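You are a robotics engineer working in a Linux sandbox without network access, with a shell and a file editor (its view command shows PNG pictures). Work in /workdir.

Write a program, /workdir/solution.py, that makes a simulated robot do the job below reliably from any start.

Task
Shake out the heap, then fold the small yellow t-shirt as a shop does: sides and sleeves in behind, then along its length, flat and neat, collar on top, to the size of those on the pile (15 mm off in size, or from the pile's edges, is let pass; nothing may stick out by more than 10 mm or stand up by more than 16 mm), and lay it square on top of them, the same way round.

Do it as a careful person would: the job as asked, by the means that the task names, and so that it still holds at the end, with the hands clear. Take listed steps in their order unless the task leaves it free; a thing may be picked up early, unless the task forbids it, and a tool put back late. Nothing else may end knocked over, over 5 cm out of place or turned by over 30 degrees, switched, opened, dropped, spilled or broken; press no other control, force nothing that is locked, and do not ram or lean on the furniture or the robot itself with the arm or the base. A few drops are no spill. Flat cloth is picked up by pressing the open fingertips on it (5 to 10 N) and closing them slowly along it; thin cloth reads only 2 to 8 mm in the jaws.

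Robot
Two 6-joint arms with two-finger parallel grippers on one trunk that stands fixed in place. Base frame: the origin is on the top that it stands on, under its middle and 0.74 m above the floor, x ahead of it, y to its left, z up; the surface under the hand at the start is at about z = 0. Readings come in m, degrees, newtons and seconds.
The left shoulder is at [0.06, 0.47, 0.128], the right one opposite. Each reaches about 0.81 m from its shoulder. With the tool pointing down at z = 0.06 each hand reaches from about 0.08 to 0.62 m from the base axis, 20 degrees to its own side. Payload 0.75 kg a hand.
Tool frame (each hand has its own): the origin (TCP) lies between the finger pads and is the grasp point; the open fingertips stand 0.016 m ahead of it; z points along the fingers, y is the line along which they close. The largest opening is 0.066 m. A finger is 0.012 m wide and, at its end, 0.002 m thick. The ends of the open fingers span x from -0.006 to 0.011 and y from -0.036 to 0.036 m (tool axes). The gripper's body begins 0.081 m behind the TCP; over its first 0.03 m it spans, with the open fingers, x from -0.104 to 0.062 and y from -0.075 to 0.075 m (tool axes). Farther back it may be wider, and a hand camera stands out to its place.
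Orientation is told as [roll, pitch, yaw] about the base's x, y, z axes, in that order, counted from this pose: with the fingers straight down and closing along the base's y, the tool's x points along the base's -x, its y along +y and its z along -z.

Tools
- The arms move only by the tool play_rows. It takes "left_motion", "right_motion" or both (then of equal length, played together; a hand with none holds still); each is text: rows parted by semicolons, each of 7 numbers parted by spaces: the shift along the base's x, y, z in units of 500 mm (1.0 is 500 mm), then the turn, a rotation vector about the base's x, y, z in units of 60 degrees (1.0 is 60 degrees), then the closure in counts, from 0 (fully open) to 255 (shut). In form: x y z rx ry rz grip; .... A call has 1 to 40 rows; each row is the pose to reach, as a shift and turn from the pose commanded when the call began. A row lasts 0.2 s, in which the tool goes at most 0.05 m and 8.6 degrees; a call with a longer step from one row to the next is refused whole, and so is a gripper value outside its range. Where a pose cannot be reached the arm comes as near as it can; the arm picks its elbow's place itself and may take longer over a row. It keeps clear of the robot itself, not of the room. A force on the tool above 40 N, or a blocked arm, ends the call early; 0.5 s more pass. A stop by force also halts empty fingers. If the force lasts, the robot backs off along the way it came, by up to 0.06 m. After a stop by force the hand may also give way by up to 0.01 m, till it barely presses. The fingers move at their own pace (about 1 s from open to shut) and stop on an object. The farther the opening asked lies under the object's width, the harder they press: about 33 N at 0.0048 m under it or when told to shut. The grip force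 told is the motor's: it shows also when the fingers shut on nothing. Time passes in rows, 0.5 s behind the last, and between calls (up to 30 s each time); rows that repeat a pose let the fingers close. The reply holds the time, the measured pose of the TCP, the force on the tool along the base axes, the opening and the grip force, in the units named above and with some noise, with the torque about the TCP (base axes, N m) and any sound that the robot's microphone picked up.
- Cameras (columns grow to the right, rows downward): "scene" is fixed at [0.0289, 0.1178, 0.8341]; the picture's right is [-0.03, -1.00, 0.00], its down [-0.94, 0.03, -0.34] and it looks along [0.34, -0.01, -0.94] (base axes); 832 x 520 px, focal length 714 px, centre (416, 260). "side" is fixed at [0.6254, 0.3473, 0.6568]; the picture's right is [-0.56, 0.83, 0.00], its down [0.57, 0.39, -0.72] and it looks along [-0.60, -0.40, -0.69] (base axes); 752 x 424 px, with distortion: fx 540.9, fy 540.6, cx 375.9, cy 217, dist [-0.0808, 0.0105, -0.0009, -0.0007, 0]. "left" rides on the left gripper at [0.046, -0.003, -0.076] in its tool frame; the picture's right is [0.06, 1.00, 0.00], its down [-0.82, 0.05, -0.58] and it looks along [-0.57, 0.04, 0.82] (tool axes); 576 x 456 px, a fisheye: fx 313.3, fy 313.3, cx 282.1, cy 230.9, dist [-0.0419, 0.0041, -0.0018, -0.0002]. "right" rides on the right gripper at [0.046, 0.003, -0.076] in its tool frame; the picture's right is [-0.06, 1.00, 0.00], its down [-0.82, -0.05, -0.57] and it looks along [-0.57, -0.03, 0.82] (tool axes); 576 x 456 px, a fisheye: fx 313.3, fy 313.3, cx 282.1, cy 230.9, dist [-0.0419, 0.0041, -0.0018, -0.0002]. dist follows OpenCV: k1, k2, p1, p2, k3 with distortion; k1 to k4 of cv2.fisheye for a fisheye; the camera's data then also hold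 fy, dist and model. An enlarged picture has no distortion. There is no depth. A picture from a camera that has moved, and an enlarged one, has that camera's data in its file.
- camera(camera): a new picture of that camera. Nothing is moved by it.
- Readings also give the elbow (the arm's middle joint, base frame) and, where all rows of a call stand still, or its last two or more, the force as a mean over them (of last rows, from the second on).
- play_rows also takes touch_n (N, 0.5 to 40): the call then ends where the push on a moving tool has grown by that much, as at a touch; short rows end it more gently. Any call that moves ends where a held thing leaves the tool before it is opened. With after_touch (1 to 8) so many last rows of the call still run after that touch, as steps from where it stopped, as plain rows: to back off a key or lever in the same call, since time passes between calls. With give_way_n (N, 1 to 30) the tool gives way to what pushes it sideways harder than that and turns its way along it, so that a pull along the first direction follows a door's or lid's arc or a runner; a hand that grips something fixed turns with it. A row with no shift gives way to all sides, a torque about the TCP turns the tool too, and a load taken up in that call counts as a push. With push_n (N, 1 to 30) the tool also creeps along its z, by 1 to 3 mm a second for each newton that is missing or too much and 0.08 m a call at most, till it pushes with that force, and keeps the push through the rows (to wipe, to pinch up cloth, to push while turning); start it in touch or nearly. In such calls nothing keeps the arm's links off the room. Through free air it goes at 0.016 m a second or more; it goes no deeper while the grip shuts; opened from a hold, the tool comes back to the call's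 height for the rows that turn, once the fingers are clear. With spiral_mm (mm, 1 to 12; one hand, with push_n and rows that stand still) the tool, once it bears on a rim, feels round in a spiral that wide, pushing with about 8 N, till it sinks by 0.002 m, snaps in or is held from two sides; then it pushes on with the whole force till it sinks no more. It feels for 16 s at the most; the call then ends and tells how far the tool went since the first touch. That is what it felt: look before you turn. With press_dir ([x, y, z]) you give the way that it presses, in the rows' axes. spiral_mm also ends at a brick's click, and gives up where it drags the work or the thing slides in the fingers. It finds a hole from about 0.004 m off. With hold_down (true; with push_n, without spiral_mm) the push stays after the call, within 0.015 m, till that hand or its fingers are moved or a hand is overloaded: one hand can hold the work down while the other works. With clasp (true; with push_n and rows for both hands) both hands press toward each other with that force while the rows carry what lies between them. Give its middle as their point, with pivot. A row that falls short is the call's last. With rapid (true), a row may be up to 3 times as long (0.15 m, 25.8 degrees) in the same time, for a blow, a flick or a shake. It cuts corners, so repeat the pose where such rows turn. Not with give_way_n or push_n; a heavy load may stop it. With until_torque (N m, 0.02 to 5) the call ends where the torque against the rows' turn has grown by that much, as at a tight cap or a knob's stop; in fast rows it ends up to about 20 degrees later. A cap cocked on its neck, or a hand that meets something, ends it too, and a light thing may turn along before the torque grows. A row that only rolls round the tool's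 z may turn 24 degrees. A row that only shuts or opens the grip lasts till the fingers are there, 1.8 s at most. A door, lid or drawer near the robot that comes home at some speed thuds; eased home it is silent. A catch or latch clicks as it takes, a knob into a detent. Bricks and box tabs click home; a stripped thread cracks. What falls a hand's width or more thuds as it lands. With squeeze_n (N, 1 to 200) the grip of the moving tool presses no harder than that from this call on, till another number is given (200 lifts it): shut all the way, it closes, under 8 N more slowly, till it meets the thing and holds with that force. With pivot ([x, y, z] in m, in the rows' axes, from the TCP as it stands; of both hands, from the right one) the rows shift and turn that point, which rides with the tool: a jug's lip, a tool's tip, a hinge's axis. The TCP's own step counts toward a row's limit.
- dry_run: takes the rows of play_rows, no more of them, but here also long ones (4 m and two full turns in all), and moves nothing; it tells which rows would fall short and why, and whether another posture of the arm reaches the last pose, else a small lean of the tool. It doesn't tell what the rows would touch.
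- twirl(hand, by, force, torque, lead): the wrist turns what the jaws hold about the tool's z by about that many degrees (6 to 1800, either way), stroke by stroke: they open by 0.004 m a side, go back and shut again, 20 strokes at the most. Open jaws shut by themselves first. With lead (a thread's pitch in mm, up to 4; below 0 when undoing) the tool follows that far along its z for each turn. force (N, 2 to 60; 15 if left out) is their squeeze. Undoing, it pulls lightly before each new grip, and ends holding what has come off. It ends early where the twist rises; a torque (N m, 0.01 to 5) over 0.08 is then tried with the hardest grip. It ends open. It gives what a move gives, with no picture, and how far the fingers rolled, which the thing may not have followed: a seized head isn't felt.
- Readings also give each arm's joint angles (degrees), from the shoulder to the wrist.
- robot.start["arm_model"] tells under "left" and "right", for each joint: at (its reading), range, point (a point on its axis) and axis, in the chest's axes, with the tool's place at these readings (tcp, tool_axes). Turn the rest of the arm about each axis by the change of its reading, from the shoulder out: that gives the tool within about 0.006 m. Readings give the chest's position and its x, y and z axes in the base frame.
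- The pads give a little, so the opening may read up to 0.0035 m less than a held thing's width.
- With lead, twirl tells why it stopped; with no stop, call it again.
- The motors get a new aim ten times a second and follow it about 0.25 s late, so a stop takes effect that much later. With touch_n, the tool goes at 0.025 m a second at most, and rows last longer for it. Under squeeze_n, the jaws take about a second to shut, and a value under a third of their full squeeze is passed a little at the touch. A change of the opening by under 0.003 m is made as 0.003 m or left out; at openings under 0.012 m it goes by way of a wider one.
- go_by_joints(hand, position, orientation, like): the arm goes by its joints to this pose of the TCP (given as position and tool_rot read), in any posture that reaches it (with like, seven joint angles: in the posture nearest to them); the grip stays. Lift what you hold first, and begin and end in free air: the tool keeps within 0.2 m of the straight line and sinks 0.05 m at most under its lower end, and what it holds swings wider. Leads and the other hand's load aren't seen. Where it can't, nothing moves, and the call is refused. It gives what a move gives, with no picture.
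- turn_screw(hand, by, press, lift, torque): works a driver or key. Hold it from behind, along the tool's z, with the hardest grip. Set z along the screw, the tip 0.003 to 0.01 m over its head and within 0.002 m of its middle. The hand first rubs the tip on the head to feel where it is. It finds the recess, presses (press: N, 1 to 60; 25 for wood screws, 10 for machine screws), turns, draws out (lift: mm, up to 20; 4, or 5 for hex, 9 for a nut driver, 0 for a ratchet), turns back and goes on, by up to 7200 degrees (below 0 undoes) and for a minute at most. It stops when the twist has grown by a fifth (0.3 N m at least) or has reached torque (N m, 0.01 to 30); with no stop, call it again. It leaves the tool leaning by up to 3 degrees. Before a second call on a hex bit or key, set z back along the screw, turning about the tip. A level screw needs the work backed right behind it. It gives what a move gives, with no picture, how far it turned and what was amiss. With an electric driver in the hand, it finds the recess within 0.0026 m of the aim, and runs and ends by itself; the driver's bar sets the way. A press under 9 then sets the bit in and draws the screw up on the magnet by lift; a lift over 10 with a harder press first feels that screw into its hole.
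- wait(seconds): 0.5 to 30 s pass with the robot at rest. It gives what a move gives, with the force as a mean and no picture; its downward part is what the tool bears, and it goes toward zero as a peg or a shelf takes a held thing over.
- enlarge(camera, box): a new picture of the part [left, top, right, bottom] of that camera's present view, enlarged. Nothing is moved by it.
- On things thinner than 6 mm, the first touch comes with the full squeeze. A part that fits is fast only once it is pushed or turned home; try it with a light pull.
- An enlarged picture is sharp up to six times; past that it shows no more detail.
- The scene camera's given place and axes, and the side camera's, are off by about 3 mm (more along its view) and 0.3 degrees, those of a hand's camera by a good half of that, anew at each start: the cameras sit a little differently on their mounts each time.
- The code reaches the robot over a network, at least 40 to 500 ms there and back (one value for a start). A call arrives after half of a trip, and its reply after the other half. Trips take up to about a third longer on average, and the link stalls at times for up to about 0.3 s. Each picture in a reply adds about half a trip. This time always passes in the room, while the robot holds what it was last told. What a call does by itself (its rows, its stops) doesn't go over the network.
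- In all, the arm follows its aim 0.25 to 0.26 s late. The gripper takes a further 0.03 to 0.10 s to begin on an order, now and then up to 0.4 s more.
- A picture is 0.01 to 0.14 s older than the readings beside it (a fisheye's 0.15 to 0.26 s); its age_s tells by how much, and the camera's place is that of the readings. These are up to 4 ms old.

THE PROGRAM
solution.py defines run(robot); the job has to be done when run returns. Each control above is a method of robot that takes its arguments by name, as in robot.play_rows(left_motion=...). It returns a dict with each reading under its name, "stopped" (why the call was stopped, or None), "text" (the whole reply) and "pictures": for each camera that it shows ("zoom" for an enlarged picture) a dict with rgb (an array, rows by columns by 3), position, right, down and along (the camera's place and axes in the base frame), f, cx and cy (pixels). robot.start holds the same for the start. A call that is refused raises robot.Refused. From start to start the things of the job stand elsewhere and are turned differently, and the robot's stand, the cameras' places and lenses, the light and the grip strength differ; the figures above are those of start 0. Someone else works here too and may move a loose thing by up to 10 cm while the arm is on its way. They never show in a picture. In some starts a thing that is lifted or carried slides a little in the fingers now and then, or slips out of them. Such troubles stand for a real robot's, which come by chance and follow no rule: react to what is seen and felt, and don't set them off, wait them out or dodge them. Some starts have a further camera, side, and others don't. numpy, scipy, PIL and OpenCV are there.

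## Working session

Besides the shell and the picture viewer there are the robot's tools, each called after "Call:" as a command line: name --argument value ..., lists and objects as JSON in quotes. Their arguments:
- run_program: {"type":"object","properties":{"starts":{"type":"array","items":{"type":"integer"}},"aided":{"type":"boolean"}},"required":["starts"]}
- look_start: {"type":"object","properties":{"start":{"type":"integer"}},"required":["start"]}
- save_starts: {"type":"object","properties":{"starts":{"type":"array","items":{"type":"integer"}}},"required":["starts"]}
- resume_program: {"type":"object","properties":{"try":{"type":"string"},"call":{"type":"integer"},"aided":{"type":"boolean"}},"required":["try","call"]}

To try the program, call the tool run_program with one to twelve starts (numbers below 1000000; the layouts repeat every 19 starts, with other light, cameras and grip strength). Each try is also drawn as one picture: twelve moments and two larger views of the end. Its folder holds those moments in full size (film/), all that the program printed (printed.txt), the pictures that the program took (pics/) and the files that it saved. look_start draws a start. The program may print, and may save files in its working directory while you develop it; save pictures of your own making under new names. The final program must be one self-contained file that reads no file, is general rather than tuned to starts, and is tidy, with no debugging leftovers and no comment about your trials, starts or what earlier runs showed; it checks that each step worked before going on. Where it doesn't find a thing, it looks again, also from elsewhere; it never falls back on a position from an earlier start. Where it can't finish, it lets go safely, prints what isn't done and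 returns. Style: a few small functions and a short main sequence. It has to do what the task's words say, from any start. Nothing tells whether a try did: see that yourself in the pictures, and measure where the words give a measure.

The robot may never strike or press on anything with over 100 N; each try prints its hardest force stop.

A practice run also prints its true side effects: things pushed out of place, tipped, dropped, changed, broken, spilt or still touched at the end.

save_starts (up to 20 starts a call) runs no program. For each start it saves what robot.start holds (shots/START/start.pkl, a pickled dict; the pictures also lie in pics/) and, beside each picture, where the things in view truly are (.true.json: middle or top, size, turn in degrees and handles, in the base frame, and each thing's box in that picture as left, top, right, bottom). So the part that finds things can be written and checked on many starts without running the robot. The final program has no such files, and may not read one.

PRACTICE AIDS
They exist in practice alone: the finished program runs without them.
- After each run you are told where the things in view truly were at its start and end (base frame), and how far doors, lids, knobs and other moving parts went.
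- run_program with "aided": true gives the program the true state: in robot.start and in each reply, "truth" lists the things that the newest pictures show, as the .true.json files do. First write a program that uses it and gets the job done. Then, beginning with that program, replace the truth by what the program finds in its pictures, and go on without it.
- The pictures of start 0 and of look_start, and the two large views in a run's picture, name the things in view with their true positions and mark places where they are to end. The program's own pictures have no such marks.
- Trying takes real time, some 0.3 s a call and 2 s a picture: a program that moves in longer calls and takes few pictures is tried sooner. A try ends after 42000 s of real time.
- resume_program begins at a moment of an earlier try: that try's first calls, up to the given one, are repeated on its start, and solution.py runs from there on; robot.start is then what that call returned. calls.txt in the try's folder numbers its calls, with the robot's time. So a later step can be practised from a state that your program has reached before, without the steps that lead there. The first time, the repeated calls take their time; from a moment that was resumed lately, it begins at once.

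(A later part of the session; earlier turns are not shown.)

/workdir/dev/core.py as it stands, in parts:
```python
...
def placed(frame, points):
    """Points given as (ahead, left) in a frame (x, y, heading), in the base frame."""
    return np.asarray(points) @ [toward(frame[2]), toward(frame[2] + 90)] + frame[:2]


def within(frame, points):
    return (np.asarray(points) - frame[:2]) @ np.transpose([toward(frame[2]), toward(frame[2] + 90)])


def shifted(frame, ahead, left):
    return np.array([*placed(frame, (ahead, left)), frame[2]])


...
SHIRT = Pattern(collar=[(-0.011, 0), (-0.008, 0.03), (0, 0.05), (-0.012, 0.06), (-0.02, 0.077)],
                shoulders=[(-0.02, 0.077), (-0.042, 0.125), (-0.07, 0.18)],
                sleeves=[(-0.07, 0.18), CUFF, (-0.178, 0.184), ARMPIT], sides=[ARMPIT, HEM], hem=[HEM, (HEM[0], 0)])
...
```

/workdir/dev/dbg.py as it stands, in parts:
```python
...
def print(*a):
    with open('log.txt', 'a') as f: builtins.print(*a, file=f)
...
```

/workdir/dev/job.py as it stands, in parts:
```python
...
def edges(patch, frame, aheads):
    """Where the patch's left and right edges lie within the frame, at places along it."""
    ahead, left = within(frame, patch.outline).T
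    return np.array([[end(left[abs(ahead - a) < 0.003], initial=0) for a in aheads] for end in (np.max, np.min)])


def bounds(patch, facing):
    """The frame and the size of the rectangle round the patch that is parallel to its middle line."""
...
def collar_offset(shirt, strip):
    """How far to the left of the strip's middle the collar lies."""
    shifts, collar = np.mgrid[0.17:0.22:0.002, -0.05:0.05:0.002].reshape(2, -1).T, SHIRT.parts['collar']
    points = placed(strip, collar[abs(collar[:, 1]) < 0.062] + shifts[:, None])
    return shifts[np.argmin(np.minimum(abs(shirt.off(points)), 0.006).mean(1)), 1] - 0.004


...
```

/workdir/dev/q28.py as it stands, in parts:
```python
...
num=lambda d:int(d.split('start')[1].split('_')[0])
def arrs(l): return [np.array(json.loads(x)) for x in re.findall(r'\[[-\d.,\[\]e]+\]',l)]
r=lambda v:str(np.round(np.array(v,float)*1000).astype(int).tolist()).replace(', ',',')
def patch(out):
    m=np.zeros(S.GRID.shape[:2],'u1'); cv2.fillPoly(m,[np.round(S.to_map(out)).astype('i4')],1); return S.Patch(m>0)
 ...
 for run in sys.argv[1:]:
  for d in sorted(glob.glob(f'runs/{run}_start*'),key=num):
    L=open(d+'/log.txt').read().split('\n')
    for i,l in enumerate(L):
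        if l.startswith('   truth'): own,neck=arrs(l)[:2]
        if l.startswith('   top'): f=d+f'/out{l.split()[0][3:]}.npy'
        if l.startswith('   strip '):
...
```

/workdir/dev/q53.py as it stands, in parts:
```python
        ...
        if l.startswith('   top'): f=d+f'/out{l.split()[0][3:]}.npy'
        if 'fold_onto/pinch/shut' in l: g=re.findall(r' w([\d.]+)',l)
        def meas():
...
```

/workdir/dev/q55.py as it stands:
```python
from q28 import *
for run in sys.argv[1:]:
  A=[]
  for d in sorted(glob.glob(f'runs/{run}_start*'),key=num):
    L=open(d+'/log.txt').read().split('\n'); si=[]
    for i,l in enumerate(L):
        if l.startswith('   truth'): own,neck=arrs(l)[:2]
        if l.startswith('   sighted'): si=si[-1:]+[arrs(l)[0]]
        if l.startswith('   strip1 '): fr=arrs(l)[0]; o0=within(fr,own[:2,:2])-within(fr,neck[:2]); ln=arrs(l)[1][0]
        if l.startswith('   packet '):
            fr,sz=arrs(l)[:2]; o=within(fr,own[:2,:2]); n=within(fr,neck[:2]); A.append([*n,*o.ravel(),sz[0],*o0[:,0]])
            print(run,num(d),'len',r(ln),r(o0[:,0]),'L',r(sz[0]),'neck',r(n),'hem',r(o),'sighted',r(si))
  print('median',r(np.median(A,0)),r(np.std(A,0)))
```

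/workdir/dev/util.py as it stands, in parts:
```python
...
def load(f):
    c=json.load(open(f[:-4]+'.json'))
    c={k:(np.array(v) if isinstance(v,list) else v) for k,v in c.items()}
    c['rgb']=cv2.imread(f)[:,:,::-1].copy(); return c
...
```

View /workdir/dev/m1.png

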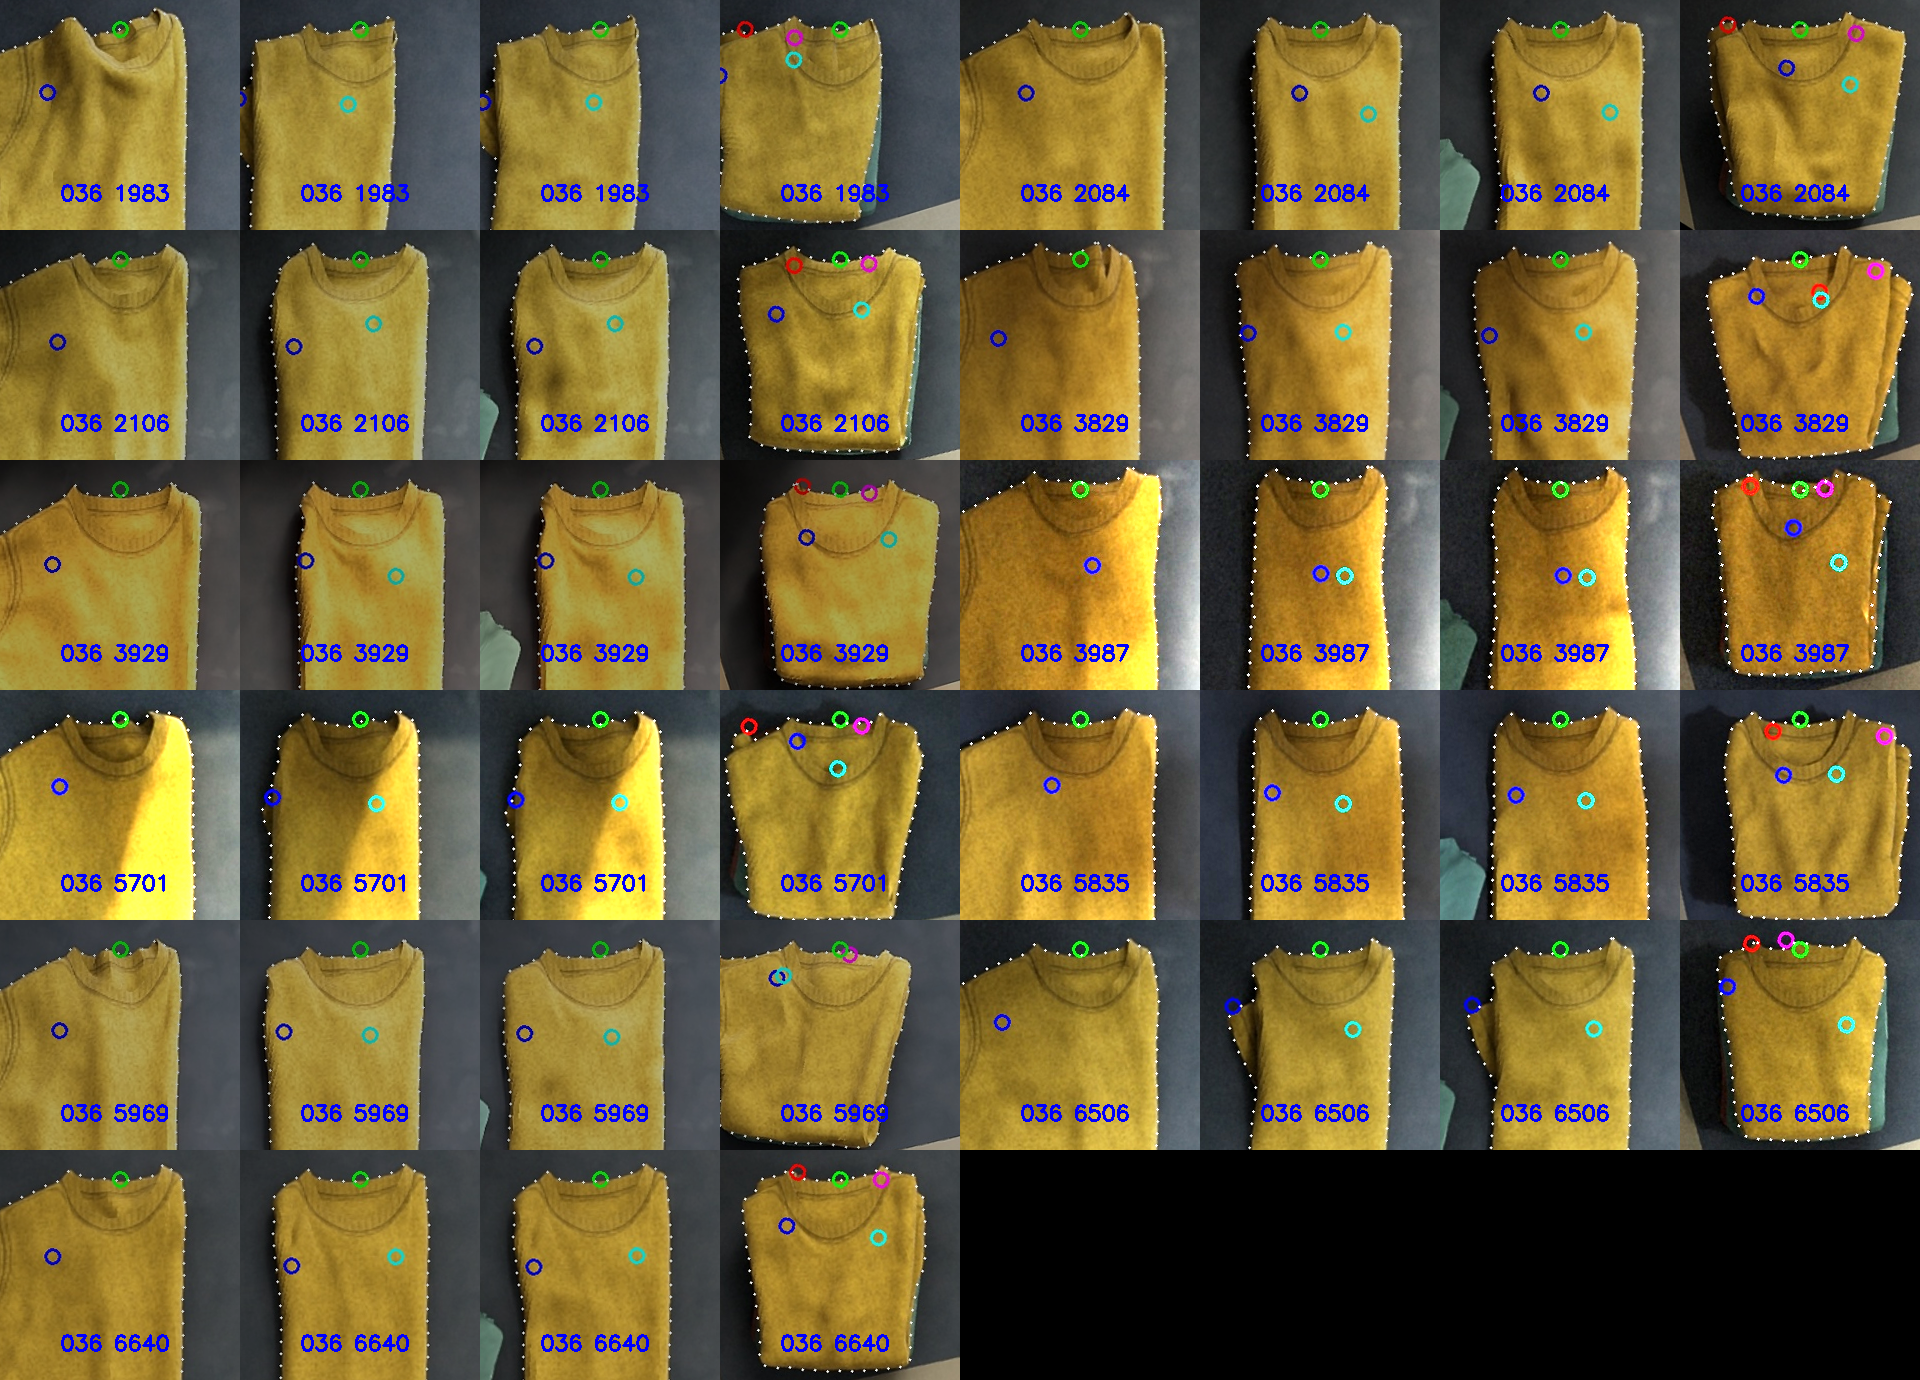

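View /workdir/dev/m.png

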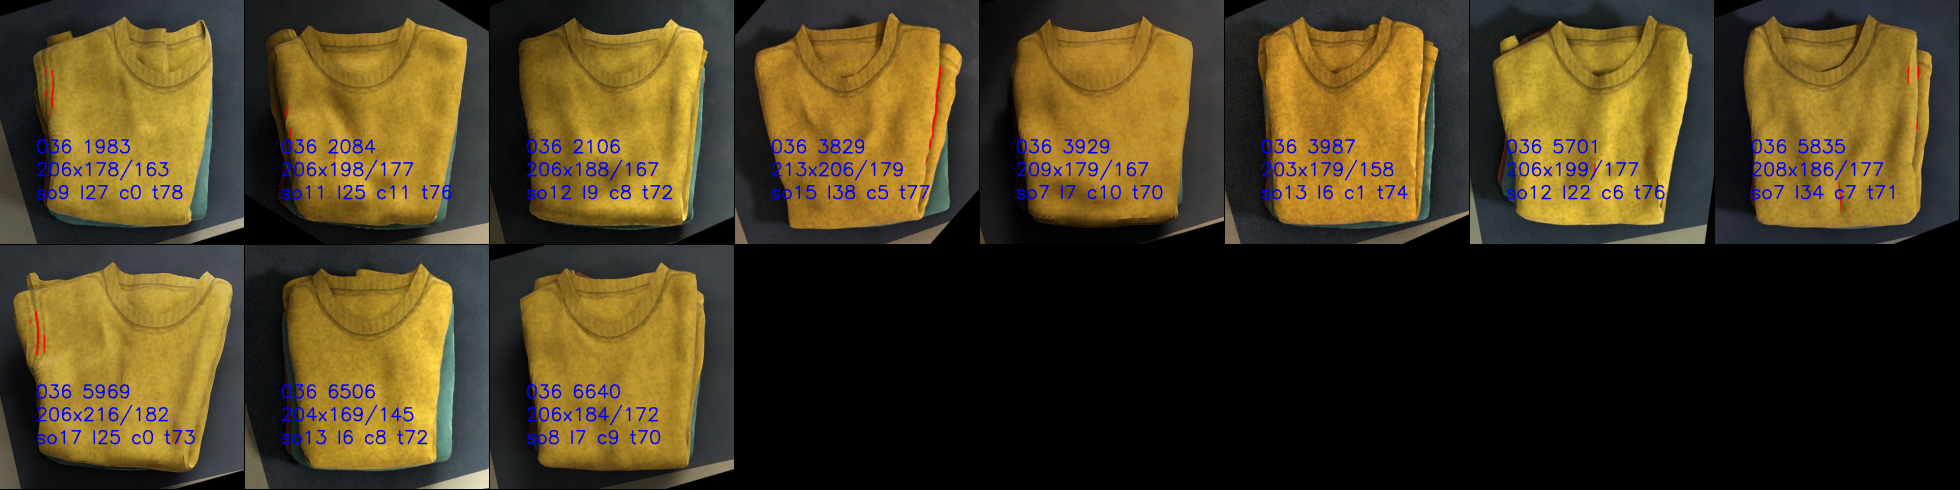

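```bash
cd /workdir; cat dev/v11.py
```

```text
LIMIT, CAP, ALL_FACES, FORCE = 0, 215, False, False
STARTS = [1983, 2106, 3829, 3929, 3987, 5701, 5835, 5969, 6506, 6782, 6640, 2084]
V = STARTS.index(START) if START in STARTS else 0
VARIANT = DEEP, SIGN = V % 2, 1 - 2 * (V // 2 % 2)
def fold_side(arms, shirt, frame, goal, s, half):
    line = np.arange(-0.45, 0.03, 0.001)
    line = line[shirt.off(placed(frame, np.c_[line, s * (half + TAPER * line)])) < 0]
    if len(line) < 320:
        raise Mishap('the shirt has not stayed flat')
    def hold(stretch, droop=0):
        ends = (line[-1] - 0.024 + stretch, 0), (line[0] + 0.02 - stretch, droop)
        return {h: spot((a, s * (half + TAPER * a + 0.55 * low)), -low, 0) for h, (a, low) in zip(HANDS[::s], ends)}
    def station(where, z, inward, tilt=0):
        return where, z, (0, -s * inward), (0, -s * tilt)
    pinch(arms, posed(hold(0), frame), 0.036, placed(frame, (-0.2, s * half)), evenly=True)
    carry(arms, hold(0.002), [station(frame, 0.09, 0.06), station(goal, 0.163, 0.12 + 0.015 * DEEP)], 0.03)
    carry(arms, hold(0.002), [station(goal, 0.163, 0.153 + 0.015 * DEEP)] * 3 + [station(goal, 0.132, 0.128 + 0.025 * DEEP)], 0.025, trim=1)
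    snap(arms, 'side')
    carry(arms, hold(0.004), [station(goal, 0.05, 0.057 + 0.025 * DEEP, 15)] + [station(goal, 0.024, 0.042, 23)] * DEEP + [station(goal, 0.016, 0.013, 28)], 0.02)
    let_go(arms, gap=0.02)
    carry(arms, hold(0.004), [station(goal, 0.06, -0.009, 25)], 0.018)
    park(arms)
    return see(arms, yellow, 0.008)
_check_strip = check_strip
def check_strip(*a):
    try: _check_strip(*a)
    except Mishap as e: note('STRIP FAILED', str(e))
_shut = shut
def shut(arms, spots, push):
    if len(spots) == 2 and dist(spots['left'][:2], spots['right'][:2]) < 0.07:
        arms.move({h: [w, w] for h, w in spots.items()})
        for h in HANDS: arms.robot.camera(camera=h)
        note('touch', arms.robot.n, *[arms.fingertips(h)[0] for h in HANDS])
    _shut(arms, spots, push)
def fold_onto(arms, shirt, pile, sighted):
    def hold(half, more=0):
        return {h: w + spot((0.002 * SIDE[h], 0) - sighted, 0, 0) for h, w in pair(half, 36 + more, 47 + more).items()}
    strip, size = bounds(shirt, 0)
    note('strip1', strip, size); profile(shirt, strip, np.array([0.35, 0.15, -0.1, -0.35]) * size[0])
    if size[0] < 0.365 or size[1] > 0.195 or abs(strip[2]) > 20:
        raise TimeoutError
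    crease = shifted(strip, size[0] / 2 - 0.195, edges(shirt, strip, (-0.035, 0, 0.035)).mean())
    pinch(arms, posed(hold(0.019), crease), 0.056, evenly=True)
    note('pinched', crease, *[arms.fingertips(h)[0] for h in HANDS])
    z0 = {h: arms.fingertips(h)[0][2] - 0.007 for h in HANDS}
    carry(arms, hold(0.017), [(crease, 0.06), (crease, 0.285), (crease, 0.285)], 0.03)
    snap(arms, 'side')
    aim = shifted(pile, 0.006, 0.002)
    for dz, dx, more in (0, 0, 0), (SIGN, 0, 0), (-SIGN, 0, 0), (0, SIGN, 0), (0, -SIGN, 0), (0, 0, 0), (0, 0, 8):
        held = {h: raised(w, z0[h]) + 0.004 * SIDE[h] * spot((dx, 0), dz, 0) for h, w in hold(0.018, more).items()}
        lay_down(arms, held, aim)
        misplaced(arms, pile)
        look(arms, 'scene', [*placed(pile, (0.04, 0)), 0.055], 0.36)
        note('lay', [dz, dx, more], pile, *[arms.fingertips(h)[0] for h in HANDS])
        if not more: carry(arms, held, [(aim, PILE_TOP + 0.06, (-0.04, 0), (12, 0)), (aim, PILE_TOP + 0.19, (0.07, 0))], 0.025, trim=1)
    raise TimeoutError
```

```bash
cd /workdir; cat > dev/q56.py <<'EOF'
from q28 import *
A=[];N=[]
for run in sys.argv[1:]:
  for d in sorted(glob.glob(f'runs/{run}_start*'),key=num):
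    L=open(d+'/log.txt').read().split('\n'); ws=[]; g=''; si=[np.zeros(2)]*2; st=[]
    for i,l in enumerate(L):
        if l.startswith('   truth'): own,neck=arrs(l)[:2]
        if l.startswith('   top'): f=d+f'/out{l.split()[0][3:]}.npy'
        if 'fold_onto/pinch/shut' in l: g=[float(x)/1000 for x in re.findall(r' w([\d.]+)',l)] if l.count(' w')==2 else g
        if l.startswith('   sighted'): si=si[-1:]+[arrs(l)[0]]
        def meas():
            P=patch(np.load(f)); fr,sz=arrs(l)[:2]; n=within(fr,neck[:2]); o=within(fr,own[:,:2])-n; e=S.edges(P,fr,n[0]-np.array([.03,.04,.05,.15,.16,.185]))-n[1]
            return e,o,n[0]+sz[0]/2,sz
        if l.startswith('   strip1 '): e0,o0,_,_=meas(); ws=[]
        if l.startswith('   misplaced'): v=[float(x) for x in l.split()[1:]]; ws.append(v[2]-v[1])
        if l.startswith('   packet ') and ws:
            e,o,ln,sz=meas(); w0=np.ptp(e0,axis=0); w=np.ptp(e,axis=0)
            A.append([ws[0]-w0[5], sz[1]-w[3], ws[0], w0[1], w0[5], ln, *o0[2:,0], *(o[2:,0]-o0[2:,0]), o0[2,1]-e0[1,1], e0[0,1]-o0[3,1], *g, abs(e0[:,1].sum()), si[0][1]-si[1][1], si[0][1]+si[1][1], o0[1,1]-e0[1,5], e0[0,5]-o0[0,1]]); N.append((run,num(d)))
            if run>'034': print(run,num(d),r(A[-1]))
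A=np.array(A)*1000; names='gain flare first wsh wmid len xR xL dxR dxL reachR reachL gl gr lop gapy sumy flapR flapL'.split()
C=np.corrcoef(A.T); print(len(A))
for i,n in enumerate(names): print(f'{n:7s} {A[:,i].mean():7.1f} {A[:,i].std():5.1f}',C[:3,i].round(2))
for run in sys.argv[1:]: k=[n[0]==run for n in N]; print(run,A[k].mean(0)[:10].round())
np.save('/tmp/q56.npy',A)
EOF
python3 dev/q56.py 027 028 029 030 031 032 035 036
```

```text
035 1983 [29,30,179,158,150,195,-70,-86,45,38,97,119,6,6,19,11,-1,93,50]
035 2084 [31,41,191,166,160,190,-73,-79,50,28,133,117,7,5,21,7,-5,55,47]
035 3829 [24,24,192,172,168,193,-66,-67,22,24,129,118,7,7,9,5,-7,56,76]
035 3929 [44,47,220,180,176,201,-70,-69,77,27,112,129,6,4,49,8,-14,39,64]
035 3987 [33,34,208,175,175,184,-67,-89,26,42,134,121,4,4,22,10,-6,67,60]
035 5701 [35,32,204,162,169,195,-84,-84,43,40,134,120,6,5,17,5,5,52,44]
035 5835 [49,47,221,179,172,204,-74,-77,52,18,105,136,7,7,47,6,-6,42,74]
035 5969 [39,32,203,165,164,195,-85,-80,22,47,128,100,6,6,12,8,-2,76,58]
035 6506 [26,38,178,156,152,187,-99,-82,80,20,117,114,6,6,9,13,-17,103,44]
035 6640 [34,29,182,157,148,191,-83,-67,52,18,103,120,6,7,29,8,4,60,51]
036 1983 [36,33,179,145,143,192,-73,-73,27,44,156,100,7,7,68,12,-2,99,49]
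036 2084 [55,47,199,151,144,188,-64,-82,26,27,102,117,7,6,16,8,-6,71,39]
036 2106 [32,30,180,156,148,191,-86,-64,32,14,134,103,6,7,20,8,0,74,60]
036 3829 [42,54,180,164,138,198,-76,-73,39,32,148,110,7,8,10,7,-9,90,75]
036 3929 [16,24,161,143,145,199,-71,-87,24,37,138,95,6,7,24,9,-15,78,62]
036 3987 [20,30,166,135,146,184,-85,-87,47,14,65,94,6,7,0,9,-5,83,51]
036 5701 [38,43,189,143,151,200,-80,-83,59,34,146,101,6,6,19,6,4,83,39]
036 5835 [27,20,183,148,156,199,-76,-81,21,27,125,93,5,7,14,7,-5,53,65]
036 5969 [40,50,194,161,154,198,-84,-87,55,61,140,108,4,7,33,9,-3,103,50]
036 6506 [31,32,168,140,137,191,-56,-78,18,3,161,101,6,5,5,14,-18,114,42]
036 6640 [30,31,176,156,146,191,-87,-76,40,18,136,123,7,7,17,7,3,76,61]
84
gain       29.2  10.9 [1.   0.74 0.83]
flare      32.2   9.1 [0.74 1.   0.59]
first     180.0  15.6 [0.83 0.59 1.  ]
wsh       155.1  10.2 [0.21 0.25 0.48]
wmid      150.8   9.0 [0.23 0.14 0.74]
len       195.1   6.8 [-0.04 -0.06 -0.02]
xR        -70.5  14.9 [-0.02  0.05 -0.12]
xL        -75.9  11.9 [0.08 0.17 0.02]
dxR        32.6  16.0 [0.33 0.43 0.4 ]
dxL        24.7  10.6 [0.09 0.17 0.23]
reachR    106.7  26.8 [0.11 0.08 0.16]
reachL    104.9  18.4 [0.25 0.23 0.41]
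gl          6.2   0.8 [ 0.04  0.1  -0.01]
gr          6.3   0.9 [-0.2  -0.12 -0.31]
lop        19.8  14.5 [0.16 0.04 0.11]
gapy        9.4   7.5 [-0.1  -0.09 -0.07]
sumy       -5.9   9.1 [0.12 0.13 0.1 ]
flapR      68.6  18.1 [-0.12  0.09 -0.32]
flapL      59.2  14.5 [-0.05  0.13 -0.  ]
027 [ 26.  29. 181. 156. 155. 195. -75. -84.  35.  30.]
028 [ 26.  26. 175. 146. 148. 195. -74. -85.  28.  18.]
029 [ 23.  28. 174. 160. 150. 195. -68. -72.  25.  32.]
030 [ 29.  32. 183. 156. 154. 197. -81. -73.  43.  26.]
031 [ 24.  31. 168. 151. 143. 194. -57. -71.  20.  25.]
032 [ 31.  35. 177. 155. 146. 196. -58. -69.  25.  17.]
035 [ 34.  35. 198. 167. 164. 194. -77. -78.  47.  30.]
036 [ 33.  36. 180. 149. 146. 194. -76. -79.  35.  28.]
```

```bash
cd /workdir; cat > dev/q57.py <<'EOF'
from q28 import *
A=[]
for run in sys.argv[1:]:
  for d in sorted(glob.glob(f'runs/{run}_start*'),key=num):
    L=open(d+'/log.txt').read().split('\n'); ws=[]; si=[np.zeros(2)]*2
    for i,l in enumerate(L):
        if l.startswith('   sighted'): si=si[-1:]+[arrs(l)[0]]
        if l.startswith('   lopsided'): lop=float(l.split()[1])
        if l.startswith('   strip1 '): ws=[]
        if l.startswith('   truepile '): tp=arrs(l)[0]
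        if l.startswith('   packet '): mp=arrs(l)[-1]
        if l.startswith('   misplaced'): v=[float(x) for x in l.split()[1:]]; ws.append([.75*(v[0]-.105),(v[2]+v[1])/2+.002,v[2]-v[1]])
        if l.startswith('   check ') and ws:
            sz,ov,fl=arrs(l)[:3]; off=(ov[0]-ov[1])/2; e=within(tp,mp[:2]); ang=float(l.split()[-1])/1000
            A.append([*ws[0],*(off-ws[-1][:2]),sz[1]+.18-ws[-1][2],*e,lop,si[0][1]+si[1][1],si[0][0]+si[1][0],si[0][0]-si[1][0],ang]); print(run,num(d),r(ws),'final',r(off),r(sz+(.199,.18)),'ang',r(ang),'pile err',r(e),'lop',r(lop))
A=np.array(A)*1000; print(A.mean(0).round(1),A.std(0).round(1),np.corrcoef(A.T)[:2].round(2),sep='\n')
EOF
python3 dev/q57.py 035 036
```

```text
035 1983 [[-4,-9,179],[-4,-1,179]] final [-6,1] [206,186] ang -1 pile err [-2,1] lop 4
035 2084 [[3,12,191],[1,4,200]] final [2,4] [207,204] ang 3 pile err [4,-2] lop 12
035 3829 [[2,1,192]] final [-2,2] [206,201] ang -3 pile err [5,-2] lop 10
035 3929 [[3,-10,220]] final [4,-12] [216,224] ang -7 pile err [-4,-5] lop 20
035 3987 [[-1,-6,208]] final [0,-6] [204,217] ang -2 pile err [9,-2] lop 8
035 5701 [[4,-4,204]] final [5,0] [203,210] ang 4 pile err [-5,-2] lop -4
035 5835 [[-2,-8,221]] final [0,-8] [213,223] ang -6 pile err [-2,-1] lop 20
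035 5969 [[-2,3,203]] final [2,4] [206,206] ang 3 pile err [-2,0] lop 4
035 6506 [[-2,-9,178],[-4,1,190]] final [-6,0] [206,190] ang -2 pile err [-1,-7] lop 16
035 6640 [[2,8,182],[1,-1,187]] final [4,-2] [206,190] ang 0 pile err [-3,1] lop -12
036 1983 [[-10,-1,179],[2,1,175]] final [4,0] [206,178] ang -2 pile err [-2,1] lop -34
036 2084 [[3,14,199]] final [6,13] [206,198] ang 4 pile err [4,-1] lop 4
036 2106 [[0,-7,180],[2,-1,182]] final [2,1] [206,188] ang 2 pile err [2,0] lop -8
036 3829 [[-2,-5,180],[-1,-9,200]] final [0,-8] [213,206] ang -7 pile err [5,-1] lop -8
036 3929 [[7,5,161],[3,-6,174],[0,-4,179]] final [-3,-6] [209,179] ang -3 pile err [-4,-5] lop 4
036 3987 [[3,1,166],[0,-2,176]] final [2,-2] [203,179] ang -2 pile err [9,-2] lop -10
036 5701 [[8,4,189],[2,-2,194]] final [1,2] [206,199] ang 5 pile err [-6,-2] lop -16
036 5835 [[4,-4,183]] final [4,-3] [208,186] ang 0 pile err [0,-3] lop 8
036 5969 [[-1,8,194],[-4,-4,212]] final [0,-3] [206,216] ang 2 pile err [-2,1] lop -10
036 6506 [[-2,-12,168],[-3,-6,166],[-2,-4,166],[-2,1,166]] final [0,0] [204,169] ang -2 pile err [-2,-7] lop -14
036 6640 [[0,0,176]] final [2,1] [206,184] ang 0 pile err [-2,1] lop -6
[  0.6  -0.9 188.2   0.8   0.5   4.1   0.   -1.6  -0.6  -5.   10.6  -6.5
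  -0.7]
[ 3.9  7.3 16.   2.   1.6  2.7  4.3  2.5 13.1  6.6 12.   5.7  3.5]
[[ 1.    0.36  0.   -0.22  0.28 -0.11 -0.06 -0.34  0.23  0.06 -0.17 -0.02
   0.32]
 [ 0.36  1.   -0.06  0.31 -0.03 -0.25  0.1   0.39 -0.17  0.35  0.14  0.57
   0.58]]
```

```bash
cd /workdir; cat > dev/q58.py <<'EOF'
from q28 import *
A=[]
for run in sys.argv[1:]:
  for d in sorted(glob.glob(f'runs/{run}_start*'),key=num):
    L=open(d+'/log.txt').read().split('\n'); row=None
    for i,l in enumerate(L):
        if l.startswith('   truth'): own,neck=arrs(l)[:2]
        if l.startswith('   top'): f=d+f'/out{l.split()[0][3:]}.npy'
        if l.startswith('   strip '):
            P=patch(np.load(f)); fr,sz=S.bounds(P,0); n=within(fr,neck[:2]); e=S.edges(P,fr,np.linspace(0.155, -0.025, 19)); mid=np.median(e.mean(0)); w=np.median(np.ptp(e,axis=0))
            old=S.collar_offset(P,fr)
            # collar alone, by the far outline
            q=within(fr,P.outline); ys=np.arange(-.09,.09,.001); top=np.array([q[abs(q[:,1]-y)<.0011,0].max(initial=0) for y in ys]); top=np.maximum(top,top.max()-.03)
            t=np.arange(-.06,.0601,.001); best=[]
            for k in (.8,.9,1,1.1):
                tm=np.interp(abs(t)/k,[0,.03,.05,.06,.077],[-.011,-.008,0,-.012,-.02])
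                for c in np.arange(-.04,.04,.001):
                    v=np.interp(t+c,ys,top)-tm; v=v-np.median(v); best.append((np.minimum(abs(v),.005).mean(),c))
            c=min(best)[1]
            row=[n[1]-mid,old,old-mid,c-mid,w,np.nan,np.nan]; A.append(row)
        if l.startswith('   packet '): fr,sz=arrs(l)[:2]; row[-2:]=within(fr,neck[:2])[1],sz[1]
    if row: print(run,num(d),np.round(np.array(row)*1000))
A=np.array(A)*1000; E=A[:,1:4]-A[:,:1]; print(A[:,0].std(),E.mean(0),E.std(0)); k=~np.isnan(A[:,-1]); print(np.corrcoef(A[k].T)[-2:].round(2))
EOF
python3 dev/q58.py 034 035 036; python3 dev/q55.py 036
```

```text
034 1983 [-11.  -8.  -9.  -3. 151.  nan  nan]
034 2106 [  3.   4.   4.   8. 157.  nan  nan]
034 3829 [  9.  10.  11.  14. 151.  nan  nan]
034 3929 [ 25.  20.  20.  23. 173.  nan  nan]
034 3987 [  8.   2.   2.  13. 163.  nan  nan]
034 5701 [ -3.   4.   4.  10. 160.  nan  nan]
034 5835 [ 18.  22.  20.  25. 165.  nan  nan]
034 5969 [  0.   8.  10.   8. 156.  nan  nan]
034 6506 [ 17.  12.  20.  21. 138.  nan  nan]
034 6640 [  2.  12.  12.  17. 161.  nan  nan]
034 6782 [  5. -16. -14.  12. 150.  nan  nan]
035 1983 [-12.   4.   2.   6. 147. -17. 186.]
035 2084 [ 11.  12.  11.  17. 160.  22. 205.]
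035 2106 [ 12.  16.  15.  21. 173.  16. 239.]
035 3829 [  6.  10.  11.  16. 164. -11. 201.]
035 3929 [ 27.  20.  22.  33. 172.  50. 224.]
035 3987 [ 11.   8.   9.  17. 170.  -6. 218.]
035 5701 [ -6.  -4.  -3.   2. 163.  -9. 210.]
035 5835 [ 22.  20.  20.  26. 173.  42. 223.]
035 5969 [ -2.   4.   5.  10. 160. -16. 206.]
035 6506 [  4.  16.  18.  21. 147. -13. 190.]
035 6640 [-10. -12. -10.  -3. 149.  -4. 190.]
036 1983 [-43. -34. -26. -23. 144. -48. 178.]
036 2084 [  6.   4.   5.   9. 145.   6. 198.]
036 2106 [-11.  -8.  -8.  -4. 150.  -8. 188.]
036 3829 [ -4.  -8.  -6.  -2. 144.   9. 206.]
036 3929 [ 10.   4.   5.  13. 144.  10. 179.]
036 3987 [ -2. -10.  -9.  -5. 132.   1. 179.]
036 5701 [-16. -16. -13.  -8. 150. -16. 199.]
036 5835 [  7.   8.   7.  13. 150.  17. 186.]
036 5969 [-16. -10. -10.  -7. 150. -38. 216.]
036 6506 [ -2. -14.  -7.  -2. 138.   1. 169.]
036 6640 [ -7.  -6.  -3.   6. 148.  -6. 184.]
13.582248565991401 [0.4629739  1.71897477 7.4462475 ] [7.14775253 6.88175523 5.18379275]
[[0.87 0.69 0.71 0.75 0.43 1.   0.38]
 [0.48 0.56 0.54 0.54 0.85 0.38 1.  ]]
036 1983 len 383 [-367,-359] L 206 neck [89,-48] hem [[89,47],[81,-2]] sighted [[3,5],[8,-7]]
036 2084 len 386 [-374,-362] L 206 neck [85,6] hem [[90,78],[82,-50]] sighted [[8,1],[3,-7]]
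036 2106 len 384 [-366,-363] L 206 neck [88,-8] hem [[82,38],[84,-37]] sighted [[8,4],[20,-4]]
036 3829 len 386 [-356,-355] L 212 neck [92,9] hem [[60,-10],[81,-67]] sighted [[3,-1],[1,-8]]
036 3929 len 411 [-376,-364] L 209 neck [94,10] hem [[97,48],[91,-19]] sighted [[-6,-3],[1,-12]]
036 3987 len 390 [-374,-363] L 203 neck [83,1] hem [[86,51],[84,-24]] sighted [[10,2],[22,-7]]
036 5701 len 385 [-375,-364] L 206 neck [97,-16] hem [[90,75],[91,-38]] sighted [[-5,5],[6,-1]]
036 5835 len 389 [-372,-366] L 208 neck [95,17] hem [[84,44],[79,-67]] sighted [[4,1],[16,-6]]
036 5969 len 386 [-374,-353] L 206 neck [95,-38] hem [[94,95],[90,-47]] sighted [[6,3],[15,-6]]
036 6506 len 389 [-374,-355] L 204 neck [89,1] hem [[95,50],[99,15]] sighted [[-9,-2],[1,-16]]
036 6640 len 391 [-373,-364] L 206 neck [88,-6] hem [[96,36],[88,-47]] sighted [[4,5],[6,-2]]
median [89,1,90,48,84,-38,206,-374,-363] [4,19,10,26,6,24,2,6,4]
```

```bash
cd /workdir; cat > dev/q59.py <<'EOF'
from q28 import *
D=[]
for run in sys.argv[1:]:
  for d in sorted(glob.glob(f'runs/{run}_start*'),key=num):
    L=open(d+'/log.txt').read().split('\n'); row=None
    for i,l in enumerate(L):
        if l.startswith('   truth'): own,neck=arrs(l)[:2]
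        if l.startswith('   top'): f=d+f'/out{l.split()[0][3:]}.npy'
        if l.startswith('   strip '):
            P=patch(np.load(f)); fr,sz=S.bounds(P,0); e=S.edges(P,fr,np.linspace(0.155, -0.025, 19)); fr=S.shifted(fr,0,np.median(e.mean(0))); D.append((P,fr,within(fr,neck[:2])[1]))
def off(shirt,strip,ks,lim,cap):
    collar=S.SHIRT.parts['collar']; collar=collar[abs(collar[:,1])<lim]
    shifts=np.mgrid[0.17:0.22:0.001, -0.05:0.05:0.002].reshape(2, -1).T
    cost=np.min([np.minimum(abs(shirt.off(placed(strip,collar*(1,k)+shifts[:,None]))),cap).mean(1) for k in ks],0)
    return shifts[cost.argmin(),1]
t=np.array([d[2] for d in D])
for ks in (1,),(.9,),(.9,1.05),(.85,1,1.12):
  for lim in .056,.062,.07:
    for cap in .004,.008:
      v=np.array([off(*d[:2],ks,lim,cap) for d in D]); print(ks,lim,cap,np.round([(v-t).mean()*1000,(v-t).std()*1000,np.polyfit(v,t,1)[0]],1))
EOF
python3 dev/q59.py 034 035 036
```

```text
(1,) 0.056 0.004 [6.9 6.6 0.9]
(1,) 0.056 0.008 [6.  6.9 0.9]
(1,) 0.062 0.004 [6.4 7.4 1. ]
(1,) 0.062 0.008 [6. 7. 1.]
(1,) 0.07 0.004 [6.3 7.5 1. ]
(1,) 0.07 0.008 [4.5 6.9 1. ]
(0.9,) 0.056 0.004 [6.9 4.6 1.1]
(0.9,) 0.056 0.008 [7.3 4.3 1.1]
(0.9,) 0.062 0.004 [7.2 4.6 1. ]
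(0.9,) 0.062 0.008 [8.  4.5 1.1]
(0.9,) 0.07 0.004 [7.4 4.9 1. ]
(0.9,) 0.07 0.008 [7.9 5.2 1. ]
(0.9, 1.05) 0.056 0.004 [6.8 4.9 1.1]
(0.9, 1.05) 0.056 0.008 [7.  4.8 1.1]
(0.9, 1.05) 0.062 0.004 [6.7 5.  1. ]
(0.9, 1.05) 0.062 0.008 [6.6 5.3 1. ]
(0.9, 1.05) 0.07 0.004 [6.9 5.4 1.1]
(0.9, 1.05) 0.07 0.008 [4.9 6.3 1. ]
(0.85, 1, 1.12) 0.056 0.004 [7.3 5.7 1.1]
(0.85, 1, 1.12) 0.056 0.008 [7.1 5.3 1.1]
(0.85, 1, 1.12) 0.062 0.004 [6.7 5.  1. ]
(0.85, 1, 1.12) 0.062 0.008 [5.9 5.4 1. ]
(0.85, 1, 1.12) 0.07 0.004 [7.  4.9 1.1]
(0.85, 1, 1.12) 0.07 0.008 [5.1 6.1 1. ]
```

```bash
cd /workdir; cat > /tmp/q.py <<'EOF'
import sys; sys.path.insert(0,'/workdir/dev')
from q28 import *
A=[]
for d in sorted(glob.glob(f'runs/03[456]_start*'),key=num):
    for l in open(d+'/log.txt').read().split('\n'):
        if l.startswith('   truth'): own,neck=arrs(l)[:2]
        if l.startswith('   FACE'):
            fr=arrs(l)[0]; A.append([l.split()[1]=='True',within(fr,neck[:2])[1],*within(fr,own[:2,:2])[:,1]])
A=np.array(A)
for k in 1,0: print(k,(A[:,0]==k).sum(),r(A[A[:,0]==k,1:].mean(0)),r(A[A[:,0]==k,1:].std(0)))
EOF
python3 /tmp/q.py
```

```text
1 33 [-3,137,-141] [4,7,6]
0 1 [-6,-139,129] [0,0,0]
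```

```bash
cd /workdir; for r in 032 035 036; do for d in runs/${r}_start*; do grep "^#" $d/log.txt | tail -1 | awk '{print $2}' | awk -F's/' '{printf "%.1f ", $2/$1}'; done; echo; done
```

```text
8.8 10.4 8.9 8.5 8.6 8.9 8.8 8.9 8.4 9.2 8.7 8.8 
7.6 7.2 7.3 7.7 6.2 7.4 7.4 7.3 6.8 8.0 8.1 9.0 
13.5 13.2 13.5 13.9 12.7 13.1 13.7 13.2 12.6 14.3 14.3 13.5 
```

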